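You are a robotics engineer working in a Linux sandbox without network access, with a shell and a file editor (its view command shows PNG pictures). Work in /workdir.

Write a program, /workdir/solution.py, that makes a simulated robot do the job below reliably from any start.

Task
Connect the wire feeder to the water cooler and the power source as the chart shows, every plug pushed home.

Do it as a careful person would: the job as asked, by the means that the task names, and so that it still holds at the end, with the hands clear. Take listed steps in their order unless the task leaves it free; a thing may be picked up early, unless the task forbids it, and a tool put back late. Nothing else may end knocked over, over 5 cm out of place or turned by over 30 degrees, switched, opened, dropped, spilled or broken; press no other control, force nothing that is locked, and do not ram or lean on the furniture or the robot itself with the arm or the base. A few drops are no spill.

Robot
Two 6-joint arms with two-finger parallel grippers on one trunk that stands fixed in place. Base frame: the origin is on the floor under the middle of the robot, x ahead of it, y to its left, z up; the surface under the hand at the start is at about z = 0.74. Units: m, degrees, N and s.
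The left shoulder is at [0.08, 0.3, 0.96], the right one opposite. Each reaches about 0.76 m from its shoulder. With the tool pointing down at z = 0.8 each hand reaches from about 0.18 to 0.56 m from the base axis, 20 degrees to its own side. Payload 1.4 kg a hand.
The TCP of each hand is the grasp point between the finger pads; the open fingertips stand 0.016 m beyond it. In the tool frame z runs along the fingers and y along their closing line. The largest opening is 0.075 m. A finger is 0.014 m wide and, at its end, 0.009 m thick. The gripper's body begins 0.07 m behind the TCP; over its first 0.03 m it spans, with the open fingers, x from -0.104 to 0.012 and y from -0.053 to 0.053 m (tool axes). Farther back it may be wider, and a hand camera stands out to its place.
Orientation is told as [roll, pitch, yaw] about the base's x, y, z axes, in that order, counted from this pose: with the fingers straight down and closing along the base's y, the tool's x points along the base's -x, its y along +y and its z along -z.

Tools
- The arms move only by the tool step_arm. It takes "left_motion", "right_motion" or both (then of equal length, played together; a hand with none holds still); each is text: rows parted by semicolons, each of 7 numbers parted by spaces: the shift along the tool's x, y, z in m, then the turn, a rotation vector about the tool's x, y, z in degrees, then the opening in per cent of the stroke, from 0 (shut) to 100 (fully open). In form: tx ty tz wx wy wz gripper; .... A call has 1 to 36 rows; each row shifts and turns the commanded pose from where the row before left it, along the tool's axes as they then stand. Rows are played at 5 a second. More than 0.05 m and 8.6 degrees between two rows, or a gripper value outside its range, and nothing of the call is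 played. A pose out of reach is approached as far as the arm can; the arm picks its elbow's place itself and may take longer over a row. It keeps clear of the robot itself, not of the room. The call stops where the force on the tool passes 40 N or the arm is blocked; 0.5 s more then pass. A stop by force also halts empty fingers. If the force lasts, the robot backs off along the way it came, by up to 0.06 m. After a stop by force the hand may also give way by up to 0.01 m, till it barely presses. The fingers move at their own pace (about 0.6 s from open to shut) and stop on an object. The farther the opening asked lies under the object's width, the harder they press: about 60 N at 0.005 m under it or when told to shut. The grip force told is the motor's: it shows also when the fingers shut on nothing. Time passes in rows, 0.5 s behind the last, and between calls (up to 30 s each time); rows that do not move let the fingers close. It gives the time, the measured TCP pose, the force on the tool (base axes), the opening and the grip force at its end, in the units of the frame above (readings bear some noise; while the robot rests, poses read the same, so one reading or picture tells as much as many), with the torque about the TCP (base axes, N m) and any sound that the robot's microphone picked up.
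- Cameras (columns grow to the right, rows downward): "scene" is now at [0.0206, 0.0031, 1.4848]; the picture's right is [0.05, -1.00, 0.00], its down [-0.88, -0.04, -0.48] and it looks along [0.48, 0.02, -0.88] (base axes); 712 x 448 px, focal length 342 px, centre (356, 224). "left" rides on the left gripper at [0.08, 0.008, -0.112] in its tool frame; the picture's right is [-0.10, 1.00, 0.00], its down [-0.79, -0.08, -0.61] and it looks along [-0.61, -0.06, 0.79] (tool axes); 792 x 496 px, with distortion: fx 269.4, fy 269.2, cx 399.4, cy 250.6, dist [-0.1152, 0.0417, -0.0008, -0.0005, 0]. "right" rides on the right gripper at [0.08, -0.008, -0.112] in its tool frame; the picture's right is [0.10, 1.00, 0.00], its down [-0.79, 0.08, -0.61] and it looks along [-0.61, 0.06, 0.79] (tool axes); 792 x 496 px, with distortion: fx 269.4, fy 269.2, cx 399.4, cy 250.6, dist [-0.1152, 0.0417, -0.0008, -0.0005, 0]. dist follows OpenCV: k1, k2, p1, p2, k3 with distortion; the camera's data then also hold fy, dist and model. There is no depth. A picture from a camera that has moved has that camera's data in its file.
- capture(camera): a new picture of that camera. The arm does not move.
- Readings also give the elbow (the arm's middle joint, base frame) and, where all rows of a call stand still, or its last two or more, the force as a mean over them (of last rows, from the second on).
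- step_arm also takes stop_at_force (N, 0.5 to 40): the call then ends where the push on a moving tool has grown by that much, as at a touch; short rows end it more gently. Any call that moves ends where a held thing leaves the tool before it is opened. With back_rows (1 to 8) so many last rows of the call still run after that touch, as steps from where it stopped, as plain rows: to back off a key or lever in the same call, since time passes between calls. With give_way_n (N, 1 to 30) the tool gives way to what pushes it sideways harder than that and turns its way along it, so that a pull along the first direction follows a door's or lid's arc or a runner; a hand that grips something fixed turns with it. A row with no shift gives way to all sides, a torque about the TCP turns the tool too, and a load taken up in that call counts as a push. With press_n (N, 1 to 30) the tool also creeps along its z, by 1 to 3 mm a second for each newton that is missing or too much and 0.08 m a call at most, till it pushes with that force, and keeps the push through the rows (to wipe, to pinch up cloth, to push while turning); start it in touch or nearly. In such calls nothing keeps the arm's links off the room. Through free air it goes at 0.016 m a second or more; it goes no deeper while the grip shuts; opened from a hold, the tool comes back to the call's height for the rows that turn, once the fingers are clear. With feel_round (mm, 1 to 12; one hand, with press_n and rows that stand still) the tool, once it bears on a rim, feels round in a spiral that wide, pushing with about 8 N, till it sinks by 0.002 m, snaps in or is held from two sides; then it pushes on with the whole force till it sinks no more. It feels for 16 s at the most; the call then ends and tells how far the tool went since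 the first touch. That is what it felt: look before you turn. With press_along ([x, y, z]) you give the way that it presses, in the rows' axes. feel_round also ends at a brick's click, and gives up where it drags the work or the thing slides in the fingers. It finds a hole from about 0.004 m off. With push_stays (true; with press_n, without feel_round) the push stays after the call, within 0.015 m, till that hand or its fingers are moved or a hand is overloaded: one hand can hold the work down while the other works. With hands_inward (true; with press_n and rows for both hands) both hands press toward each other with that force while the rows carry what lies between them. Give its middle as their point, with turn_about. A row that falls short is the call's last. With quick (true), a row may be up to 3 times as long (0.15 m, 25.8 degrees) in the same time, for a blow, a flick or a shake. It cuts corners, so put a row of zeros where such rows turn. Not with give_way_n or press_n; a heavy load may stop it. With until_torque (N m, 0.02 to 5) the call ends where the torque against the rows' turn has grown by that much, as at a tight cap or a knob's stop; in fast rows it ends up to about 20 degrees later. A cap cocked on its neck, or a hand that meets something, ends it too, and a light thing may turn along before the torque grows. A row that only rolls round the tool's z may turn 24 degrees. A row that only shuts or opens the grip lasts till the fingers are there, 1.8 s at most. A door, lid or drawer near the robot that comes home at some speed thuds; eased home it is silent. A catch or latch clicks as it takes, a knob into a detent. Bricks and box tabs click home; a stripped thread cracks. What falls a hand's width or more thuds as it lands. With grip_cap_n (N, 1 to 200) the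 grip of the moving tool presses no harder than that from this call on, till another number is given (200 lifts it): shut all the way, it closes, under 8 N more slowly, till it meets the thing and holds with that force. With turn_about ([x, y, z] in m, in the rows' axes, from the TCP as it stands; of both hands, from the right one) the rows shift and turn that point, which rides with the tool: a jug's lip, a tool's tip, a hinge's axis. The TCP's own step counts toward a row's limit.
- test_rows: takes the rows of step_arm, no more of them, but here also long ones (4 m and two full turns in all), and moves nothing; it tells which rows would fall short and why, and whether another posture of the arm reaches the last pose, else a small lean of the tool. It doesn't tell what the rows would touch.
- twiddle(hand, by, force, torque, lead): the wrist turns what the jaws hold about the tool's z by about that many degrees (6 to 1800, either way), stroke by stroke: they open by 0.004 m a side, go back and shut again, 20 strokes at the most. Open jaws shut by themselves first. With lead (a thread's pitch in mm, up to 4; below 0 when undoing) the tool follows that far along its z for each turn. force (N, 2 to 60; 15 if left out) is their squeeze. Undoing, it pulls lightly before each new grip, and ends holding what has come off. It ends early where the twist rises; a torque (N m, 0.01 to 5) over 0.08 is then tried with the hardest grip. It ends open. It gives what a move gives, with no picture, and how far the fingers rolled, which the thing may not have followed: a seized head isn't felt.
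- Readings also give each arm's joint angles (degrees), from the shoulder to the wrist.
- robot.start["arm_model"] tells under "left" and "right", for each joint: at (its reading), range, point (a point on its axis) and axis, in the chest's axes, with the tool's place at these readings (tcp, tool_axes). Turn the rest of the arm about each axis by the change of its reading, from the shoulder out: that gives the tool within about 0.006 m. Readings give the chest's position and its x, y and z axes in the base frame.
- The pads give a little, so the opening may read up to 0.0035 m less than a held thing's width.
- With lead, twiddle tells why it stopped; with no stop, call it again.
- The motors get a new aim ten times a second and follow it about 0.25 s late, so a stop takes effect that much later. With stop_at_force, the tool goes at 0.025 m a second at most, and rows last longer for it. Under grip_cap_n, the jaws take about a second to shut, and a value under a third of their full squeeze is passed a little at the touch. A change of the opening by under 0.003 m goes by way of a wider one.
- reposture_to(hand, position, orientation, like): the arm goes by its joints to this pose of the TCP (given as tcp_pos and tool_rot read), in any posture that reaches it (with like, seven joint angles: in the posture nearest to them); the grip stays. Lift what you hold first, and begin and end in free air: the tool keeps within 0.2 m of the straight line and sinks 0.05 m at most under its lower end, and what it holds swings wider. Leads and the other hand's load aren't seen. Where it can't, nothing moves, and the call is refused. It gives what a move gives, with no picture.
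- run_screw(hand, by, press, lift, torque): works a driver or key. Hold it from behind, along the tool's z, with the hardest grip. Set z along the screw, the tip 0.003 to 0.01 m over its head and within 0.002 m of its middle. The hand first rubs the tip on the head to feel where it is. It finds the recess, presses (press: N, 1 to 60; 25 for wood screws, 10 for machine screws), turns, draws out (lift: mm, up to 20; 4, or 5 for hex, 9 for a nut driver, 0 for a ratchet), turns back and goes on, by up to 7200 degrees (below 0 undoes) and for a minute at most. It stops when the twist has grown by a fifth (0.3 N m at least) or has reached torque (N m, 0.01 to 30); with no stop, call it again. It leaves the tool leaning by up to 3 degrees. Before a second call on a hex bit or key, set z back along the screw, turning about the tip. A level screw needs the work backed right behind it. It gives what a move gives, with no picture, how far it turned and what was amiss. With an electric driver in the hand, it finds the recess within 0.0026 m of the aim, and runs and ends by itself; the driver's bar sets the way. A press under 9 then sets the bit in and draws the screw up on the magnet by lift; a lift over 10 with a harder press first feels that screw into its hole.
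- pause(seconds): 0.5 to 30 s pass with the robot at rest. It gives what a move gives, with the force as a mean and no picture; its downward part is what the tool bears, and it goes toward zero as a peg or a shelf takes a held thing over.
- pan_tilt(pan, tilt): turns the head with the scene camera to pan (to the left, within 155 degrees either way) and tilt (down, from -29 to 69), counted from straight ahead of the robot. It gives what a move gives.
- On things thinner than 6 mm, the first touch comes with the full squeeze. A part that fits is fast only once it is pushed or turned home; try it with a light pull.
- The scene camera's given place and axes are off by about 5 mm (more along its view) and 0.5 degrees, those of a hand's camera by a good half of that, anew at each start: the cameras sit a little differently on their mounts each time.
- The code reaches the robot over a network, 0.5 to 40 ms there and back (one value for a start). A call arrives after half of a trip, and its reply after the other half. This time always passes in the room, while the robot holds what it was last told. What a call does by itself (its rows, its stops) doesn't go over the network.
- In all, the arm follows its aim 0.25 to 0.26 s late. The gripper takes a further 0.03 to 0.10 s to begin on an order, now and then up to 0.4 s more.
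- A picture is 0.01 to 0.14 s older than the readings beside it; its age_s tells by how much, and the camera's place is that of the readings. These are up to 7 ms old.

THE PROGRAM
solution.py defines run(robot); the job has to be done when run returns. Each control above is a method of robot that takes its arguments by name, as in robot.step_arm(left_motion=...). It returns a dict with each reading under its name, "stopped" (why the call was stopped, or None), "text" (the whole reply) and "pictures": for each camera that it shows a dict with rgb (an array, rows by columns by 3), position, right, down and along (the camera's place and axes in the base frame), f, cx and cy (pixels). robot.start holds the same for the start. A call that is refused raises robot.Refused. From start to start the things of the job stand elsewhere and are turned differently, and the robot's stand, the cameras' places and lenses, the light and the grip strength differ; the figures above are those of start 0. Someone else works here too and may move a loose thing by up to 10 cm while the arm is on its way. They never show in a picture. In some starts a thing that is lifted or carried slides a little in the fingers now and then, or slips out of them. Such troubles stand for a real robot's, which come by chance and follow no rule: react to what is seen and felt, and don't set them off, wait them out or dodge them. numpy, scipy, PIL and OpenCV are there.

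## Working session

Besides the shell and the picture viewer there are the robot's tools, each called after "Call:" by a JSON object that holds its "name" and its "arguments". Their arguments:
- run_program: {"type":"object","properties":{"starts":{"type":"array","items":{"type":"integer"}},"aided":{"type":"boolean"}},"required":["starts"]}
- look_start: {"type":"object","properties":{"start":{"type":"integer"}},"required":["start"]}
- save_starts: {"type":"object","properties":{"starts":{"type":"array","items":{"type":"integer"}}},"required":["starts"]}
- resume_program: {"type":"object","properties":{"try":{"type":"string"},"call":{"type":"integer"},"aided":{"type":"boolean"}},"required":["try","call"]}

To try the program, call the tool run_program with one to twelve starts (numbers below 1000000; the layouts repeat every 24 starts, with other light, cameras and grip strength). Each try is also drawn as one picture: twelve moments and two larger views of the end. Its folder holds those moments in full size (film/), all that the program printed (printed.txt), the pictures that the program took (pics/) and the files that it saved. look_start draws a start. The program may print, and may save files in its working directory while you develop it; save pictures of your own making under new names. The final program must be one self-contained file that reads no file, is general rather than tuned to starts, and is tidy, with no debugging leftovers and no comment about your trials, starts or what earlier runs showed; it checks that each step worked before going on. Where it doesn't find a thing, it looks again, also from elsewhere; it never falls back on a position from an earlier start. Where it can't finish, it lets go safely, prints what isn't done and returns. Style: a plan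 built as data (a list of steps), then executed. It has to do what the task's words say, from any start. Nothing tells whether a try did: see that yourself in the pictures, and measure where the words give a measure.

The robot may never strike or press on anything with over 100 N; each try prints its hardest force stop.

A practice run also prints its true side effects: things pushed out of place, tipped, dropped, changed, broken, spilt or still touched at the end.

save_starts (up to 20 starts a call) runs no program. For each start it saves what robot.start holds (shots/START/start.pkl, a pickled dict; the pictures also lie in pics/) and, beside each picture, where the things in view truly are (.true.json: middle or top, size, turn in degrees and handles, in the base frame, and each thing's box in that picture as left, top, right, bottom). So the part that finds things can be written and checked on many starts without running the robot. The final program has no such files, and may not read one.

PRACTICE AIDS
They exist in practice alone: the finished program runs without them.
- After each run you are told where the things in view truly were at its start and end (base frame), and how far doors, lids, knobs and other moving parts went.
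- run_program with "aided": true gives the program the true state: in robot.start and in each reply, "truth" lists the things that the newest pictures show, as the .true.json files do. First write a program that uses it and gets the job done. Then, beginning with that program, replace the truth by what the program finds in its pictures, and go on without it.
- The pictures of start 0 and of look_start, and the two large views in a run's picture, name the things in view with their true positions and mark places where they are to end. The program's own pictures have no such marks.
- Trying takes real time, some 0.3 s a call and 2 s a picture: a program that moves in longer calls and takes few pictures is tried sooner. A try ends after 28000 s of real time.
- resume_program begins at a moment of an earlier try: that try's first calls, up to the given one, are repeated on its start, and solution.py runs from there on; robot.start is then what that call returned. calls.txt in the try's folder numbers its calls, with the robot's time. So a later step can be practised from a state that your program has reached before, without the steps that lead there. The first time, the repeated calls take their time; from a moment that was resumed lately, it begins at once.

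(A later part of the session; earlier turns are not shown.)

```bash
cd /workdir; ls; ls dev; wc -l src/*.py; cat solution.py; cat dev/stub.py; cat dev/harness.py
```

```text
dev
old
pics
runs
shots
solution.py
src
start0
__pycache__
a.txt
a1.py
a2.py
a3.py
a4.py
b.txt
ba0.pkl
ba0.py
build.py
c.txt
c1.py
c2.py
c2h.txt
c2s.txt
c3.py
c4.py
cam.py
cases.pkl
chart.png
cov.py
d.txt
d1.py
dbg.py
e1.py
e10.py
e1_013.pkl
e2.pkl
e2.py
e3.py
e3_014_start1.pkl
e3_014_start2.pkl
e3_014_start3.pkl
e3_014_start4.pkl
e4.py
e5.py
e6.py
e7.py
e8.py
e9.py
ed.py
edge.py
en.py
f.sh
f0.py
f1.py
f2.py
f3.py
f4.py
fixes1.pkl
fv.py
fw.py
g.png
g1.png
g2.png
ga.pkl
ga.py
gb.py
grid.py
grid0.png
grid1.png
grid2.png
grid3.png
gs.py
h1.py
h2.py
harness.py
hk.py
hv.py
ih.py
ih2.py
jl.py
kin.py
last.py
lay.py
lg.py
mc.py
mean_left.png
mean_right.png
mont.py
mount.pkl
mp.py
off.py
ov.py
path.py
pg.py
pl.py
pu.py
pv.py
r1.py
reach.py
rid.py
rl.py
rs.py
rv.py
sm.py
sol.py
st.py
stub.py
sw.py
t1.py
t2.py
t3.py
t4.py
t5.py
tl.py
tr.py
trk.py
tw.py
views.pkl
w1.py
w2.py
x1.py
x2.py
x2v.py
x3.py
x4.py
x5.py
xl.py
zoom.py
   318 src/p1_model.py
   200 src/p2_view.py
   242 src/p3_calib.py
   294 src/p4_leads.py
   279 src/p5_motion.py
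   357 src/p6_holds.py
   585 src/p7_job.py
  2275 total
import sys,os; sys.path.insert(0,'/workdir/dev')
import harness, sol
def run(robot):
    p=robot.start['pictures']['scene']['position']; k=int(abs(p[0])*1e4+abs(p[1])*1e4)%3
    first=('black','grey','green')[k]
    sol.make_plan=lambda:[("get_bearings",),("connect",first),("connect","grey" if first!='grey' else 'red')]
    sol.MOVES=9
    old=sol.Job.plug_in; done=[]
    def pi(j,h):
        old(j,h)
        if not done:
            done.append(1)
            for x in j.holds.values(): x.ready=False
    sol.Job.plug_in=pi
    harness.run(robot,1,1000)
import sys; sys.path.insert(0,'/workdir/dev')
import harness
def run(robot): harness.run(robot,1,3000)
"""dev harness: logs calls, snapshots the job; solution.py sets options and calls run"""
import sys,pickle,time,copy,functools,traceback,io,builtins
sys.path.insert(0,'/workdir/dev')
import sol; from sol import *
np.set_printoptions(precision=4,suppress=True,linewidth=200)
class Proxy:
    def __init__(s,robot,n=0):
        s.r=robot; s.start=robot.start; s.Refused=robot.Refused; s.n=n; s.log=[]; s.last=robot.start; s.truth=robot.start.get('truth')
    def __getattr__(s,name):
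        if name.startswith('__'): raise AttributeError(name)
        def call(**kw):
            r=getattr(s.r,name)(**kw); s.n+=1
            if 'time_s' in r: s.last=r
            if 'truth' in r and name=='capture': s.truth=r['truth']
            s.log.append((s.n,name,kw,{k:v for k,v in r.items() if k!='pictures'}))
            for l in r['text'].split('\n'):
                if l and not l.startswith(('left_','right_','time_s','chest','head','truth','left joints','right joints','picture','stops so')) and name!='capture': say('   |',l[:120])
            return r
        return call
P=None; LOG=[None]; FAIL=[]
def say(*a):
    if LOG[0] is None: LOG[0]=open('log.txt','w')
    print(f'[{P.n} {P.last["time_s"]:.0f}s]',*a,file=LOG[0],flush=True)
def told(*a): say('!!',*a); FAIL.append(a)
class Pk(pickle.Pickler):
    def persistent_id(s,o):
        if o is P: return 'robot'
        if isinstance(o,(Bench,View)): return 'none'
class Un(pickle.Unpickler):
    def persistent_load(s,i): return P if i=='robot' else None
def snap(job,tag,extra=None):
    with open(f'snap_{P.n:03d}_{tag}.pkl','wb') as f: Pk(f).dump((job,extra))
def load(f): return Un(open(f,'rb')).load()
def wrap(cls,name,before=None,after=None):
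    f=getattr(cls,name)
    def g(self,*a,**k):
        if before: before(self,*a,**k)
        r=f(self,*a,**k)
        if after: after(self,r,*a,**k)
        return r
    setattr(cls,name,g)
def tplug(colour,near):
    c=[t for t in (P.truth or []) if t['name']==colour+' plug' and 'centre' in t]
    return min(c,key=lambda t:np.linalg.norm(np.array(t['centre'])-near)) if c else None
def cmp(colour,plug):
    c=plug.at-plug.ahead*LEADS[colour].length/2; t=tplug(colour,c)
    return '' if t is None else "T(%.0f %.1f %.1f)"%tuple((np.array(t['centre'])-c)@plug.axes*1e3)+f" tilt {t['tilt']}"
def fr(p):
    q=JOB[0].calibration.panel('feeder').inverse()@p; return f'{-q.at[0]*100:.0f}/{q.at[1]*100:+.0f}@{q.heading/DEG:.0f}'
def hs(h): return f"{h.side[0].upper()} {fr(h.spine)} s{h.behind*1e3:.0f}{' flip' if h.flip else ''} l{h.lean/DEG:.0f} r{h.roll/DEG:.0f} m{h.merit*1e3:.0f} match {h.sighting.match:.2f}"
def ts(side,tool):
    j=JOB[0]; p=tool@j.holds[side].in_hand; return f'{side[0].upper()} {fr(p)} h{(p.at[2]-TABLE)*100:.0f}'+(f' dip{-np.arcsin(np.clip(p.ahead[2],-1,1))/DEG:.0f}' if abs(p.ahead[2])>0.1 else '')+(f' r{np.arctan2(p.axes[2,1],p.axes[2,2])/DEG:.0f}' if abs(p.axes[2,1])>0.1 else '')
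VERB=[0]
def hooks():
    sol.print=told
    wrap(Job,'choose_hold',after=lambda j,h,*a:h or say('nohold')); wrap(Job,'choose_hold',after=lambda j,h,*a:h and say('hold',hs(h),cmp(h.colour,h.sighting.plug)))
    wrap(Job,'aim_again',after=lambda j,h,h0:(AIM.__setitem__(0,h),say('aimed' if h is not h0 else 'BLIND',np.round((h0.spine.inverse()@h.spine).at[:2]*1e3,1),f'{(h.spine.heading-h0.spine.heading)/DEG:.1f}',cmp(h.colour,h.spine@level(h.behind,0,0,0)) if h.ready else '')))
    def grip(b,r,side,o):
        if o==0 and not AIM[0]: say('shut',b.opening[side])
        if o==0 and AIM[0]:
            j=JOB[0]; h=AIM[0]; t=h.tools_at(h.spine)[0]; e=t.inverse()@j.tool(side); say('shut',b.opening[side],'F',b.force[side],'tool err',np.round((j.tool(side).at-t.at)@h.spine.axes*1e3,1),np.round(turn_vector(e.axes)/DEG,1))
    wrap(Body,'set_grip',after=grip)
    def lk(j,v,cam,*a,**k):
        if cam!='scene':
            d=j.drift[cam]; t=j.calibration.true_tool(cam,j.body.read[cam])
            if VERB[0]>1 or not v.anchored: say('look',cam,v.anchored,'drift',np.round(((d@t).at-t.at)*1e3,1),np.round(turn_vector(d.axes)/DEG,2),np.round(j.calibration.state[Calibration.SLOTS[cam]][:6]/DEG,1))
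        elif not v.anchored: say('look scene',v.anchored)
        snap(j,'look',(cam,v.pose))
    wrap(Job,'look',after=lk)
    def ph(p):
        j=p.job; side,mouth,held=p.side,p.mouth,p.plug; h=j.holds[side]; snap(j,'push',(side,h.lead,mouth,held)); PUSH[:]=[side,mouth,held]; say('push',side[0].upper()+h.machine[0],'roll',round(np.arcsin(mouth.axes[2,1])/DEG),'held',np.round((nominal_plug(h.lead).inverse()@held).at*1e3,1),cmp(h.colour,j.tool(side)@held))
    def done(*a):
        if TIPS: say('   tips',''.join(TIPS))
        PUSH.clear(); TIPS.clear()
    wrap(Push,'run',before=ph,after=done); wrap(Push,'find_rim',after=lambda p,r:TIPS.append(' rim %.1f'%(r*1e3))); wrap(Push,'drive',before=lambda p,r:TIPS.append(' [%.1f %.1f %.1f:'%((p.tip[0]-r)*1e3,*p.tip[1:]*1e3)),after=lambda p,d,r:TIPS.append(' =%.1f]'%(d*1e3)))
    def pl(b,r,paths,*a,**k):
        if PUSH and TIPS and TIPS[-1][-1] in ':)':
            side=PUSH[0]; TIPS.append('(%.1f %.1f %.1f %.0fN)'%(*((JOB[0].tool(side)@PUSH[2]).at-PUSH[1].at)@spin(2,PUSH[1].heading)*1e3,-b.force[side]@PUSH[1].ahead))
    wrap(Body,'play',after=pl)
    wrap(Job,'free_hands',before=done)
    def go(j,goals,**k):
        if set(goals)&set(j.holds): say('carry',' '.join(ts(s,t) for s,t in goals.items()))
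    wrap(Job,'go',before=go)
    wrap(Job,'put_down',before=lambda j,h:say('down',h.side[0].upper()))
    wrap(Job,'hoist',before=lambda j,h:say('hoist',h.side[0].upper()))
    wrap(Job,'let_go',before=lambda j,h:say('letgo',h.side[0].upper()))
    wrap(Job,'take_hanging',before=lambda j,h:(AIM.__setitem__(0,None),say('take',other(h.side)[0].upper())),after=lambda j,r,h:say('taken',j.body.opening[other(h.side)],np.round((nominal_plug(h.lead).inverse()@j.holds[other(h.side)].plug).at*1e3,1)))
    wrap(Job,'view',after=lambda j,v,*a,**k:(setattr(v,'n',P.n),setattr(v,'raw',v.pose)))
    orise=sol.rise_of
    def ro(view,lead,plug):
        r=orise(view,lead,plug); colour=[c for c in LEADS if LEADS[c] is lead][0]; say('rise %.1f'%(r*1e3),cmp(colour,plug)); pickle.dump((colour,plug,view.pose,view.camera,JOB[0].calibration.mount,JOB[0].body.opening,r,tplug(colour,plug.at)),open(f'rise_{P.n:03d}.pkl','wb')); return r
    sol.rise_of=ro
    wrap(Job,'unplug',before=lambda j,c:(AIM.__setitem__(0,None),say('unplug')))
    def pb(p,rim): PUSH[:]=[p.side,p.mouth,p.plug]; TIPS.append(' pull:')
    wrap(Push,'pull',before=pb)
    wrap(Job,'reach_for_hanging',after=lambda j,r,h:say('hangs',np.round((r.at-j.hanging(h.side).at[-1])*100)))
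    ofit=sol.fit_hanging
    def fh(sights,lead,guess,doubt):
        plug,cab,m=ofit(sights,lead,guess,doubt); colour=[c for c in LEADS if LEADS[c] is lead][0]; d=guess.inverse()@plug; mid=level(-lead.length/2,0,0,0)
        say('fit',len(sights),'m%.2f'%m,'moved',np.round((mid.inverse()@d@mid).at*1e3,1),np.round(turn_vector(d.axes)[1:]/DEG,1),'tilt %.1f'%(np.arccos(-plug.ahead[2])/DEG),'b%.1f'%(-(plug.inverse()@cab).ahead[2]/DEG),''.join(str(getattr(s.view,'anchored',''))[:1] for s in sights),cmp(colour,plug))
        pickle.dump((colour,guess,plug,sights[-1].view.pose,sights[-1].view.camera,JOB[0].calibration.mount,JOB[0].tool(sights[-1].view.camera),[(s.view.n,s.view.pose,s.view.raw,getattr(s.view,'anchored',None)) for s in sights]),open(f'fit_{P.n:03d}.pkl','wb')); return plug,cab,m
    sol.fit_hanging=fh
    wrap(Job,'get_bearings',after=lambda j,r:say('arms',j.arms,'mounted',j.mounted))
    def cn(j,colour):
        if sum(c==colour for c,_ in j.seated)<2: say('==',colour,f'real {time.time()-T0:.0f}')
    def ch(j,colour):
        snap(j,'step',colour)
        if time.time()-T0>LIMIT[0]: raise TimeoutError
    wrap(Job,'next_move',before=ch)
    def att(j,action,*a):
        def g(*a):
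            try: action(*a)
            except ValueError: traceback.print_exc(file=LOG[0]); raise
        return oatt(j,g,*a)
    oatt=Job.attempt; Job.attempt=att
    wrap(Job,'connect',before=cn); wrap(Job,'lay_out',before=cn)
    wrap(Job,'__init__',after=lambda j,*a:JOB.__setitem__(0,j))
AIM=[None]
JOB=[None];TIPS=[];PUSH=[];T0=time.time();LIMIT=[1e9]
def start(robot,resume=None,verbose=0):
    global P
    VERB[0]=verbose; hooks()
    P=Proxy(robot,int(resume.split('snap_')[1].split('_')[0]) if resume else 0)
    if resume: JOB[0],extra=load(resume); return JOB[0],extra
    return None,None
def judge(job):
    P.capture(camera='scene'); out=[]
    for colour,lead in LEADS.items():
        for m,_ in CHART[colour]:
            s=job.calibration.socket(m,colour); c=s.at+s.ahead*(lead.pin-lead.length/2); t=tplug(colour,c)
            e=None if t is None else (np.array(t['centre'])-c)@s.axes*1e3
            ok=e is not None and np.abs(e).max()<5; say('end',colour,m,(colour,m) in job.seated,None if e is None else e.round(1))
            if not ok or (colour,m) not in job.seated: out.append(colour+'/'+m[0])
    return out
def run(robot,verbose=1,limit=1200):
    LIMIT[0]=limit; start(robot,None,verbose)
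    try: sol.run(P)
    except TimeoutError: print('TIMEOUT')
    except Exception: traceback.print_exc(file=LOG[0]); print(traceback.format_exc()[-400:])
    finally:
        miss=judge(JOB[0]) if P.truth else '?'; print('seated',len(JOB[0].seated),'missing',miss,'setbacks',len(FAIL),f'real {time.time()-T0:.0f} cpu {time.process_time():.0f}'); finish()
def finish(): pickle.dump(P.log,open('log.pkl','wb'))
```

```bash
cd /workdir; cat src/p7_job.py
```

```text
# ------------------------------------------------------------------------------ the job

STILL = level(0, 0, 0, 0)
MOVES, SEARCHES, STROKES = 20, 2, 9
FLEX = 0.0003  # how far an arm bends, unknown to its readings, for each newton
PUSHES = ((7, 0.0006), (13, 0.0015), (20, 0.003), (26, 0.003), (31, 0.003), (35, 0.003))  # newtons, and the depth they must reach
PULLS = (4, 10, 16, 21, 26, 30, 34, 37)
INWARD = np.array([MM, 0, 0])
WIGGLE = 2 * DEG * np.array([(1, 0), (0, 1), (-1, 0), (0, -1), (0, 0)])


class Push:
    """Feels for a socket with a held plug, and pushes it home. Places are those of its tip in the socket's frame."""

    def __init__(self, job, hold, mouth):
        self.job, self.body, self.side, self.mouth, self.plug = job, job.body, hold.side, mouth, hold.plug
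        self.deepest = hold.lead.pin + 0.006
        self.frame = level(*mouth.at, mouth.heading)
        self.likeliest = MM * np.array([0, 0.5 + 0.7 * SIDES[hold.side], 0])
        self.wind_up = np.zeros(3)
        self.lag = STILL

    @property
    def tip(self):
        return (self.frame.inverse() @ self.job.tool(self.side) @ self.plug).at

    @property
    def clicked(self):
        return "snap" in self.body.heard

    def tool_at(self, place, tilt=(0, 0)):
        return self.mouth.moved(self.frame.axes @ place).nudged([0, 0, 0, 0, *tilt]) @ self.plug.inverse()

    def command(self, place, force=0, tilt=(0, 0)):
        """What keeps the soft wrist at a place while the tip bears on with a force."""
        q = backward(self.side, self.job.as_read(self.side, self.tool_at(place + self.wind_up, tilt)))
        tips = forward(self.side, q + 1e-5 * np.vstack([np.zeros(6), np.eye(6)])).points([self.plug.at])[:, 0]
        torque = (tips[1:] - tips[0]) / 1e-5 @ self.mouth.ahead * force
        return forward(self.side, q + torque / JOINT_STIFFNESS) @ self.lag

    def play(self, *commands):
        self.body.play({self.side: commands}, pace=0.2)

    def run_up(self, place):
        """Draws back and comes slowly up to a place, so that the joints' friction always acts the same way."""
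        back = np.r_[place[0] - 0.005, self.tip[1:]]
        self.play(self.command(back), *(self.command(place - short * INWARD) for short in (8, 8, 6.5, 5, 3.5, 2, 1, 0)))
        self.wind_up += 0.7 * (place - self.tip)

    def find_rim(self):
        """Touches the socket beside its hole. Returns how deep that is."""
        beside = self.likeliest + [0, -0.007 * SIDES[self.side], 0.002]
        self.job.settle(self.side, self.tool_at(beside - 16 * INWARD))
        self.lag = self.body.read[self.side].inverse() @ self.body.aim[self.side]
        self.run_up(beside - 8 * INWARD)
        for depth in range(-5, 10, 2):
            self.play(self.command(beside + (depth - 1) * INWARD), self.command(beside + depth * INWARD))
            if self.tip[0] < (depth - 2.3) * MM:
                break
        force = PUSHES[0][0]
        self.play(self.command(self.tip + INWARD, force / 2), self.command(self.tip + 2 * INWARD, force))
        return self.tip[0] - FLEX * force

    def drive(self, rim):
        """Pushes ever harder, as long as the plug seems to be in the hole, till it clicks. Returns how deep it has gone."""
        entry = self.tip
        depth = entry[0] - rim
        for force, least in PUSHES:
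            last = -1
            while last + 0.001 < depth < self.deepest and not self.clicked:
                place = self.tip + 2 * INWARD + 0.25 * (entry - self.tip) * [0, 1, 1]
                rising = [self.command(place - INWARD, force - 3)] if last < 0 else []
                self.play(*rising, *(self.command(place, force, tilt) for tilt in (WIGGLE if force > 30 else WIGGLE[-1:])))
                last, depth = depth, self.tip[0] - FLEX * force - rim
            if depth < least:
                break
        return depth

    def pull(self, rim):
        """Pulls ever harder till the plug is out of the hole. Returns whether it is."""
        for force in PULLS:
            if self.tip[0] + FLEX * force > rim:
                self.play(self.command(self.tip - 3 * INWARD, -force), self.command(self.tip - 4 * INWARD, -force))
        return self.tip[0] < rim + 0.004

    def run(self):
        rim = self.find_rim()
        spots = MM * grid([0], np.arange(-8, 8.1, 0.5), np.arange(-10, 10.1, 0.5))
        chance = (1 + np.square((spots - self.likeliest) / [1, 0.004, 0.006]).sum(1)) ** -2
        for _ in range(STROKES):
            aim = spots[np.argmax(chance)] + [rim, 0, 0.0007]
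            self.run_up(aim - 3 * INWARD)
            self.play(*(self.command(aim + depth * INWARD) for depth in (-2, -1, 0, 1)))
            touch = self.tip
            depth = self.drive(rim)
            if self.clicked:
                return self.play(self.command(np.r_[rim + depth, touch[1:]]))
            if depth > PUSHES[-1][1]:
                self.pull(rim)
                raise Setback("the plug did not click home")
            apart = np.square(spots - touch)[:, 1:].sum(1)
            chance *= 1 - 0.95 * np.exp(-apart / 0.002 ** 2)
            chance *= 1 - 0.5 * np.exp(-np.square(spots + [0, 0, 0.0007] - aim)[:, 1:].sum(1) / 0.001 ** 2)
            if depth > PUSHES[0][1]:
                chance *= 0.2 + np.exp(-apart / 0.003 ** 2)
        raise Setback("the plug did not find the socket")


class Job:
    def __init__(self, robot):
        self.robot = robot
        self.body = Body(robot)
        mounts = {side: self.body.read[side].inverse() @ View(side, robot.start["pictures"][side]).read for side in SIDES}
        self.calibration = Calibration(self.body.read, mounts)
        self.drift = {side: STILL for side in SIDES}
        self.mounted = set()
        self.arms = []
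        self.seated = []
        self.holds = {}
        self.tried = []
        self.misses = self.searches = self.snags = 0
        self.way_out = {}

    # --- seeing

    def view(self, camera, picture=None):
        """A picture with its pose, its looks and the robot marked in it."""
        view = View(camera, picture or self.robot.capture(camera=camera)["pictures"][camera])
        if camera in SIDES and camera not in self.mounted and self.body.opening[camera] > STROKE - 0.002:
            if self.calibration.fit_mount(view, STROKE):
                self.mounted.add(camera)
        view.pose = self.calibration.camera(view)
        for side in SIDES:
            if side == camera:
                view.mark_hand(self.calibration.mount[side], self.body.opening[side])
            else:
                centres, radii = self.balls(side)
                view.mark_balls(centres, radii + 0.008)
        view.mark_trunk()
        view.classify()
        return view

    def look(self, camera, picture=None, wide=False):
        """A picture that has also been used to correct the calibration."""
        view = self.view(camera, picture)
        if camera == "scene" and not self.holds:
            self.calibration.find_machines(view)
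        view.anchored = self.calibration.update(view, view.robot, wide)
        if camera in SIDES and not view.anchored:
            view.anchored = self.calibration.update(view, view.robot, wide=True)
        if camera in SIDES:
            self.drift[camera] = view.pose @ self.calibration.camera(view).inverse()
        return view

    def bench(self, camera):
        return Bench(self.look(camera), self.calibration, self.seated)

    def lookout(self, side, wanted):
        """The pose with room for an arm that comes nearest to the wanted (back, left, heading, lean) at the feeder."""
        places = grid(np.arange(0.1, 0.25, 0.03), np.arange(-0.48, 0.49, 0.04), wanted[2] + np.arange(-40, 41, 20) * DEG,
                      np.array([10, 28, 47]) * DEG)
        back, left, heading, lean = places.T
        spots = self.calibration.panel("feeder") @ level(-back, left, 0.11 - 0.06 * lean, heading)
        tools = Pose(spots.at, tool_axes(spots.heading, lean))
        gap = self.room(side).clearance_at(tools, STROKE)
        merit = np.minimum(gap, 0.035) - np.abs(places - wanted) @ [0.05, 0.02, 0.01, 0.01]
        best = np.argmax(np.where(gap > 0.02, merit, -1))
        return (tools[best], merit[best]) if gap[best] > 0.02 else (None, -1)

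    def benches(self):
        """The bench as the head sees it, then as a hand sees it toward the left and toward the right."""
        yield self.bench("scene")
        for way in SIDES.values():
            lookouts = {side: self.lookout(side, (0.17, -0.05 * way, 90 * DEG * way, 28 * DEG)) for side in self.arms}
            side = max(lookouts, key=lambda side: lookouts[side][1])
            if lookouts[side][0] is not None:
                self.go({side: lookouts[side][0]})
                bench = self.bench(side)
                self.park(side)
                yield bench

    # --- moving

    def joints(self, side):
        return self.calibration.true_joints(side, self.body.read[side])

    def balls(self, side):
        return self.calibration.balls(side, self.joints(side), self.body.opening[side])

    def tool(self, side):
        return self.drift[side] @ self.calibration.true_tool(side, self.body.read[side])

    def as_read(self, side, tool):
        return self.calibration.read_tool(side, self.drift[side].inverse() @ tool)

    def room(self, side, alone=False):
        far = other(side)
        if alone:
            return Room(side, self.calibration, self.seated)
        return Room(side, self.calibration, self.seated, self.balls(far), self.hanging(far).at if list(self.holds) == [far] else -UP)

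    def room_beside(self, side, far_tool):
        """An arm's room when the other arm's tool is at a pose."""
        far = other(side)
        return Room(side, self.calibration, self.seated, self.calibration.balls(far, self.calibration.joints(far, far_tool), 0.03))

    def anchor(self, colour):
        """Where the cable leaves the lead's seated plug, if there is one."""
        return next((socket_outlet(self.calibration, *end) for end in self.seated if end[0] == colour), None)

    def outlet(self, side):
        return self.holds[side].outlet(self.tool(side) @ self.holds[side].in_hand)

    def hanging(self, side):
        """Poses along the lead that hangs from this hand, down to the tip of its other plug."""
        return dangling(self.outlet(side), self.holds[side].hanging_length)

    @property
    def cable(self):
        """How much cable there is between the hands, or between one hand and the other plug."""
        return CABLE_LENGTH + sum(hold.cable - CABLE_LENGTH for hold in self.holds.values())

    def go(self, goals, pace=1.0):
        """Takes one arm or both by a clear way to tool poses."""
        goal = np.array([self.calibration.joints(side, tool) for side, tool in goals.items()])
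        if overstretched(goal).any():
            raise Setback("a place is out of reach")
        movers = [Mover(self.room(side, alone=len(goals) == 2), max(self.body.opening[side], self.body.grip[side]),
                        self.holds[side].load if side in self.holds else np.zeros((0, 3))) for side in goals]
        ties = []
        for side in set(goals) & set(self.holds):
            ties = [self.anchor(self.holds[side].colour), *(self.outlet(far) for far in self.holds if far not in goals)]
        ties = [tie.points([(STIFF_END, 0, 0)])[0] for tie in ties if tie]
        route = Router(movers, ties, tether_length(self.cable)).route(np.array([self.joints(side) for side in goals]), goal)
        self.drift.update({side: STILL for side in goals})
        self.body.move({side: forward(side, self.calibration.read_joints(side, route[:, i])) for i, side in enumerate(goals)},
                       pace=pace, rest=1)
        for side in goals:
            if np.linalg.norm(self.body.read[side].at - self.body.aim[side].at) > 0.025 + 0.015 * len(goals):
                raise Setback(f"the {side} arm fell short")

    def glide(self, side, *tools, pace=0.5, **options):
        self.body.move({side: [self.as_read(side, tool) for tool in tools]}, pace=pace, **options)

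    def settle(self, side, tool, within=0.0007):
        """Glides to a pose, and makes up for what the soft joints leave short."""
        for _ in range(3):
            self.glide(side, tool, rest=1)
            if not within < np.linalg.norm(self.tool(side).at - tool.at) < 0.008:
                break

    def park(self, side):
        missing = PARKED - self.calibration.read_joints(side, self.joints(side))
        if np.abs(missing).max() > 6 * DEG:
            self.go({side: self.calibration.tool(side, self.joints(side) + missing)})

    # --- choosing what to take

    def open_machines(self, colour):
        return [machine for machine, _ in CHART[colour] if (colour, machine) not in self.seated]

    def holds_in_view(self, bench, colour):
        lead = LEADS[colour]
        ends = bench.ends(lead)
        if len(ends) < 2:
            ends += [lost for lost in bench.lost_ends(lead) if all(np.linalg.norm(lost.plug.at - end.plug.at) > 0.2 for end in ends)]
        return [hold for end in ends[:2] for side in self.arms for hold in moving_holds(self.room(side), colour, end)]

    def worth(self, hold):
        """A hold's merit, less something if it is like one that has been tried, if its plug is in doubt or if it is the other arm's end."""
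        alike = sum(side == hold.side and np.linalg.norm(at - hold.spine.at) < 0.025 for side, at in self.tried)
        inward = max(-SIDES[hold.side] * hold.spine.ahead @ self.calibration.panel("feeder").axes[:, 1], 0)
        return hold.merit - 0.008 * alike * (1 + alike) - (alike > 2) - 0.04 * max(0.5 - hold.sighting.match, 0) - 0.008 * inward

    def choose_hold(self, colour):
        """The best hold on a lead that lies on the bench; or None. While no plug of it can be had, the hands look too."""
        best = None
        for bench in self.benches():
            holds = [hold for hold in self.holds_in_view(bench, colour) if self.worth(hold) > -0.3]
            best = max(filter(None, [best, *holds]), key=self.worth, default=None)
            if best and best.sighting.match > 0:
                break
        return best

    # --- handling leads

    def aim_again(self, hold):
        """The hold, corrected sideways by a look from close behind."""
        bench, lead = self.bench(hold.side), hold.lead
        if hold.behind > lead.length:
            spine, match = bench.cable_near(lead, hold.spine)
        else:
            plug, match = bench.plug_near(lead, hold.sighting.plug)
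            spine = plug @ hold.sighting.plug.inverse() @ hold.spine
        if match > PLUG_MATCH:
            spine = spine.moved((spine.inverse() @ hold.spine).at[0] * spine.ahead)
            if room_to_grasp(self.room(hold.side), hold.tools_at(spine), hold.radius) > -0.001:
                return replace(hold, spine=spine)
        if bench.shows("wood", hold.spine.points(grid(np.linspace(-0.015, 0.015, 7), [0], [0]))).mean() > 0:
            raise Setback("it is not where it was seen")
        return hold

    def touch_down(self, side, tool, above):
        """Lowers the tool to a pose, or till it bears on something."""
        self.way_out[side] = above
        self.glide(side, tool.toward(above, 0.85), tool.toward(above, 0.55), rest=1)
        with suppress(Snag):
            self.glide(side, tool, pace=0.1, stop_at_force=15)

    def close_on(self, hold, plug):
        """Shuts the fingers on a lead whose plug is at this pose, and notes how it then lies between them."""
        self.body.set_grip(hold.side, 0)
        width = self.body.opening[hold.side]
        if not -0.0045 < width - 2 * hold.radius < 0.002:
            raise Setback("the fingers did not close on it alone")
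        plug = self.tool(hold.side).inverse() @ plug
        plug = Pose(plug.at * [1, 0, 1], spin(1, np.arctan2(plug.ahead[0], plug.ahead[2]) - np.pi / 2))
        self.holds[hold.side] = replace(hold, plug=plug, width=width)
        self.misses = self.snags = 0

    def pick_up(self, colour):
        hold = self.choose_hold(colour)
        if not hold:
            self.searches += 1
            raise Setback(f"the {colour} lead is not in view and in reach")
        side = hold.side
        self.tried.append((side, hold.spine.at))
        self.body.grip[side] = open_for(hold.radius)
        self.go({side: hold.tools_at(hold.spine)[1]})
        hold = self.aim_again(hold)
        self.touch_down(side, *hold.tools_at(hold.spine))
        self.close_on(hold, hold.spine @ level(hold.behind, 0, 0, 0))
        self.back_away()

    def put_down(self, hold):
        """Lays a held end on the bench: right there if the lead's other plug is seated, else out to the side."""
        side, room = hold.side, self.room(hold.side)
        wanted = self.tool(side) @ hold.in_hand
        if not self.anchor(hold.colour):
            wanted = station(self.calibration, side) @ level(-hold.behind, 0, 0, 0)
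        tool, above = hold.tools_at(*place_to_lay(room, self.bench("scene"), hold, wanted))
        hanging = self.outlet(side).at[2] > TABLE + hold.cable
        for pose in [*(lowering_poses(room, hold, self.outlet(side), above) if hanging else ()), above]:
            self.go({side: pose}, pace=0.5)
        self.touch_down(side, tool.toward(above, 0.04), above)
        del self.holds[side]

    def hoist(self, hold):
        """Lifts a lead by its held end till it hangs free. What lies on it slides off."""
        room, outlet = self.room(hold.side), self.outlet(hold.side)
        spot = hanging_spot(self.room(other(hold.side), alone=True), hold.lead, self.misses)
        self.misses += 1
        leaving = outlet.at[2] < TABLE + hold.cable and not hold.ready and leaving_pose(room, hold, outlet, spot)
        for tool in filter(None, (leaving, hoisting_pose(room, hold, spot))):
            self.go({hold.side: tool}, pace=0.5)

    def spread(self):
        """Brings both hands to where the lead sags between them, high over the bench."""
        self.go({side: spread_pose(self.room(side, alone=True), hold, self.cable) for side, hold in self.holds.items()})

    def let_go(self, hold):
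        """Of two held ends, lets this one hang from the other."""
        side, keeper = hold.side, self.holds[other(hold.side)]
        self.spread()
        high = hoisting_pose(self.room(keeper.side, alone=True), keeper, hanging_spot(self.room(side, alone=True), hold.lead, 0))
        low = releasing_pose(self.room_beside(side, high), hold, keeper.outlet(high @ keeper.in_hand), self.cable, self.joints(side))
        self.go({keeper.side: high, side: low})
        del self.holds[side]
        self.body.set_grip(side, STROKE)
        self.glide(side, low.moved(0.07 * (low @ hold.in_hand).axes[:, 2]))

    def watch_hanging(self, side, lead, expected):
        """Finds a hanging plug, and waits till it has stopped swinging."""
        last, seen = np.zeros(2), expected
        for _ in range(8):
            sight = Sight(self.view(side))
            seen, match = find_hanging(sight, lead, Pose(seen.at, expected.axes), 0.07)
            if match < 2 * PLUG_MATCH:
                seen, match = max((seen, match), find_hanging(sight, lead, expected, 0.15), key=lambda fit: fit[1])
            if match < PLUG_MATCH:
                raise Setback("the plug does not hang where it should")
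            pixel = sight.view.project(seen.at - lead.length / 2 * seen.ahead)[0]
            if np.linalg.norm(pixel - last) < 2.5:
                break
            last = pixel
            self.body.wait(1.5)
        return seen

    def reach_for_hanging(self, far):
        """Brings the free hand up to the plug that hangs from this hold. One that a kink keeps aside is brought over first."""
        side, lead = other(far.side), far.lead
        self.body.grip[side] = STROKE
        expected = facing(self.room(side), lead, self.hanging(far.side)[-1])
        self.go({side: taking_poses(lead, expected)[0]})
        seen = self.watch_hanging(side, lead, expected)
        if np.linalg.norm(seen.at - expected.at) > 0.05:
            outlet = self.outlet(far.side)
            self.go({far.side: shifted_pose(self.room(far.side), far, outlet, expected.at - seen.at)}, pace=0.3)
            seen = self.watch_hanging(side, lead, expected.moved(seen.at - expected.at + self.outlet(far.side).at - outlet.at))
        return facing(self.room(side), lead, seen)

    def take_hanging(self, far):
        """Takes the plug that hangs from the other hand's hold, ready for its socket, after a look at it from three sides."""
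        side, lead, sights = other(far.side), far.lead, []
        plug = self.reach_for_hanging(far)
        self.way_out[side], *lookouts, _ = taking_poses(lead, plug)
        for tool in lookouts:
            self.glide(side, tool, pace=0.7, rest=1)
            sights.append(Sight(self.look(side)))
        plug, cable, match = fit_hanging(sights, lead, plug, 0.025)
        if match < PLUG_MATCH:
            raise Setback("the plug does not hang still")
        self.settle(side, taking_poses(lead, eased(self.room(side), lead, clear_of_cable(lead, plug, cable)))[-1])
        self.close_on(ready_hold(side, far.colour), plug)
        far.cable -= np.clip((plug.at - self.hanging(far.side).at[-1])[2] - 0.02, 0, 0.1)

    def mouth(self, hold):
        """The socket for a held plug, rolled to suit the hand."""
        room = Room(hold.side, self.calibration, [end for end in self.seated if end != (hold.colour, hold.machine)])
        return plugging_pose(room, hold.lead, self.calibration.socket(hold.machine, hold.colour), hold.plug)

    def plug_in(self, hold):
        """Takes a held plug to its socket, with the other end following if that is held too, and pushes it home."""
        side, partner, mouth = hold.side, self.holds.get(other(hold.side)), self.mouth(hold)
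        panel = self.calibration.panel(hold.machine)
        toward_middle = np.copysign(1, (panel.at - mouth.at) @ panel.axes[:, 1] + 0.01 * SIDES[side]) * panel.axes[:, 1]
        goals = {side: mouth.moved(0.004 * UP - 0.028 * mouth.ahead + 0.038 * toward_middle) @ hold.plug.inverse()}
        if partner:
            goals[partner.side] = following_pose(self.room_beside(partner.side, goals[side]), partner,
                                                 socket_outlet(self.calibration, hold.colour, hold.machine))
            self.spread()
        self.go(goals)
        hold.ready = False
        rise = rise_of(self.look(side), hold.lead, self.tool(side) @ hold.plug)
        if abs(self.body.opening[side] - hold.width) > 0.002 or abs(rise) > 0.009:
            raise Setback("the plug has slid in the fingers")
        hold.plug = raised(hold.lead, hold.plug, rise)
        self.way_out[side] = self.mouth(hold).moved(-0.028 * mouth.ahead) @ hold.plug.inverse()
        self.glide(side, self.way_out[side], rest=1)
        self.look(side)
        mouth = self.mouth(hold)
        Push(self, hold, mouth).run()
        self.seated.append((hold.colour, hold.machine))
        del self.holds[side]
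        self.way_out[side] = self.tool(side).moved(0.035 * mouth.axes[:, 2] - 0.02 * mouth.ahead)

    def unplug(self, colour):
        """Draws a lead's only seated plug out again, so that the other one can be taken afresh."""
        side = next(side for side in SIDES if (colour, machine_for(colour, side)) in self.seated)
        hold, partner = replace(ready_hold(side, colour), plug=nominal_plug(LEADS[colour])), self.holds.get(other(side))

        def poses():
            mouth = self.mouth(hold)
            plug = mouth.moved(hold.lead.pin * mouth.ahead)
            return mouth, plug, plug.moved(0.04 * mouth.axes[:, 2] - 0.02 * mouth.ahead) @ hold.plug.inverse()

        above = poses()[2]
        if partner:
            self.go({partner.side: following_pose(self.room_beside(partner.side, above), partner, self.anchor(colour))})
        self.body.grip[side] = open_for(hold.radius)
        self.go({side: above})
        self.look(side)
        mouth, plug, self.way_out[side] = poses()
        self.settle(side, plug @ hold.plug.inverse())
        self.close_on(hold, plug)
        if not Push(self, self.holds[side], mouth).pull(0):
            del self.holds[side]
            raise Setback("the plug does not come out")
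        self.seated.remove((colour, hold.machine))
        self.way_out[side] = mouth.moved(-0.03 * mouth.ahead) @ self.holds[side].plug.inverse()

    def back_away(self):
        while self.way_out:
            self.glide(*self.way_out.popitem())

    def check_holds(self):
        """Notes what has slid in the fingers or out of them."""
        for side, hold in list(self.holds.items()):
            width = self.body.opening[side]
            if width < 0.004 or self.snags > 2:
                print(f"The {hold.colour} lead {'is caught' if self.snags > 2 else 'has slipped'}, and the {side} hand gives it up.")
                del self.holds[side]
            elif abs(width - hold.width) > 0.002:
                hold.ready = False

    def free_hands(self):
        """Opens, backs away and parks each hand that has nothing to hold, in spite of setbacks."""
        for _ in range(3):
            try:
                self.check_holds()
                free = [side for side in SIDES if side not in self.holds]
                for side in free:
                    if self.body.grip[side] == 0:
                        self.body.set_grip(side, min(STROKE, self.body.opening[side] + 0.015))
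                self.back_away()
                for side in free:
                    self.park(side)
                return
            except Setback as setback:
                print(f"Freeing the hands: {setback}")

    def attempt(self, action, *details):
        try:
            action(*details)
        except (Setback, ValueError) as setback:
            print(f"Setback: {setback}")
            self.snags += isinstance(setback, Snag)
        self.free_hands()

    def next_move(self, colour):
        """Does the next thing toward seating a lead. Both plugs are taken ready first, so that neither end falls off the bench."""
        holds = sorted(self.holds.values(), key=lambda hold: (hold.ready, hold.machine != "feeder"))
        if len(holds) == len(self.open_machines(colour)) and holds[0].ready:
            self.plug_in(holds[0])
        elif self.anchor(colour):
            self.unplug(colour)
        elif not holds:
            self.pick_up(colour)
        elif len(holds) == 2:
            self.let_go(holds[0])
            self.take_hanging(holds[1])
        elif self.misses > 3:
            self.put_down(holds[0])
        else:
            self.hoist(holds[0])
            self.take_hanging(holds[0])

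    def lay_all_down(self):
        for side in 2 * list(self.holds):
            if side in self.holds:
                self.attempt(self.let_go if len(self.holds) == 2 else self.put_down, self.holds[side])
        self.holds.clear()
        self.free_hands()

    def look_close(self, side):
        tool, _ = self.lookout(side, (0.1, 0.12 * SIDES[side], 0, 47 * DEG))
        if tool:
            self.go({side: tool})
            if self.look(side, wide=True).anchored and side not in self.arms:
                self.arms.append(side)

    # --- the steps

    def get_bearings(self):
        """Finds the machines, and the errors of the cameras and of the arms."""
        pictures = self.robot.start["pictures"]
        self.look("scene", pictures["scene"])
        self.arms = [side for side in SIDES if self.look(side, pictures[side], wide=True).anchored]
        self.free_hands()
        self.look("scene")
        for side in SIDES:
            self.attempt(self.look_close, side)

    def lay_out(self, colour):
        """Lays one end of a lead out to the side, where it stays in reach when the other leads hang over the bench."""
        self.tried = []
        for _ in range(0 if self.anchor(colour) else 3):
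            if not self.holds:
                self.attempt(self.pick_up, colour)
        self.lay_all_down()

    def connect(self, colour):
        """Brings this lead's plugs into their sockets, unless they sit there."""
        self.tried, self.searches = [], 0
        for _ in range(MOVES):
            if self.searches < SEARCHES and self.open_machines(colour):
                self.attempt(self.next_move, colour)
        self.lay_all_down()

    def report(self):
        for colour, ends in CHART.items():
            for machine in self.open_machines(colour):
                print(f"Not done: the {colour} lead is not in {dict(ends)[machine]} of the {machine}.")


def make_plan():
    """The leads go in from right to left, and lower sockets before the ones over them. A second round makes good what is missing."""
    right, left = [("connect", colour) for colour in ("black", "green", "grey")], [("connect", "blue"), ("connect", "red")]
    return [("get_bearings",), *right, ("lay_out", "red"), *left, *right, *left, ("report",)]


def run(robot):
    job = Job(robot)
    for action, *details in make_plan():
        getattr(job, action)(*details)
```

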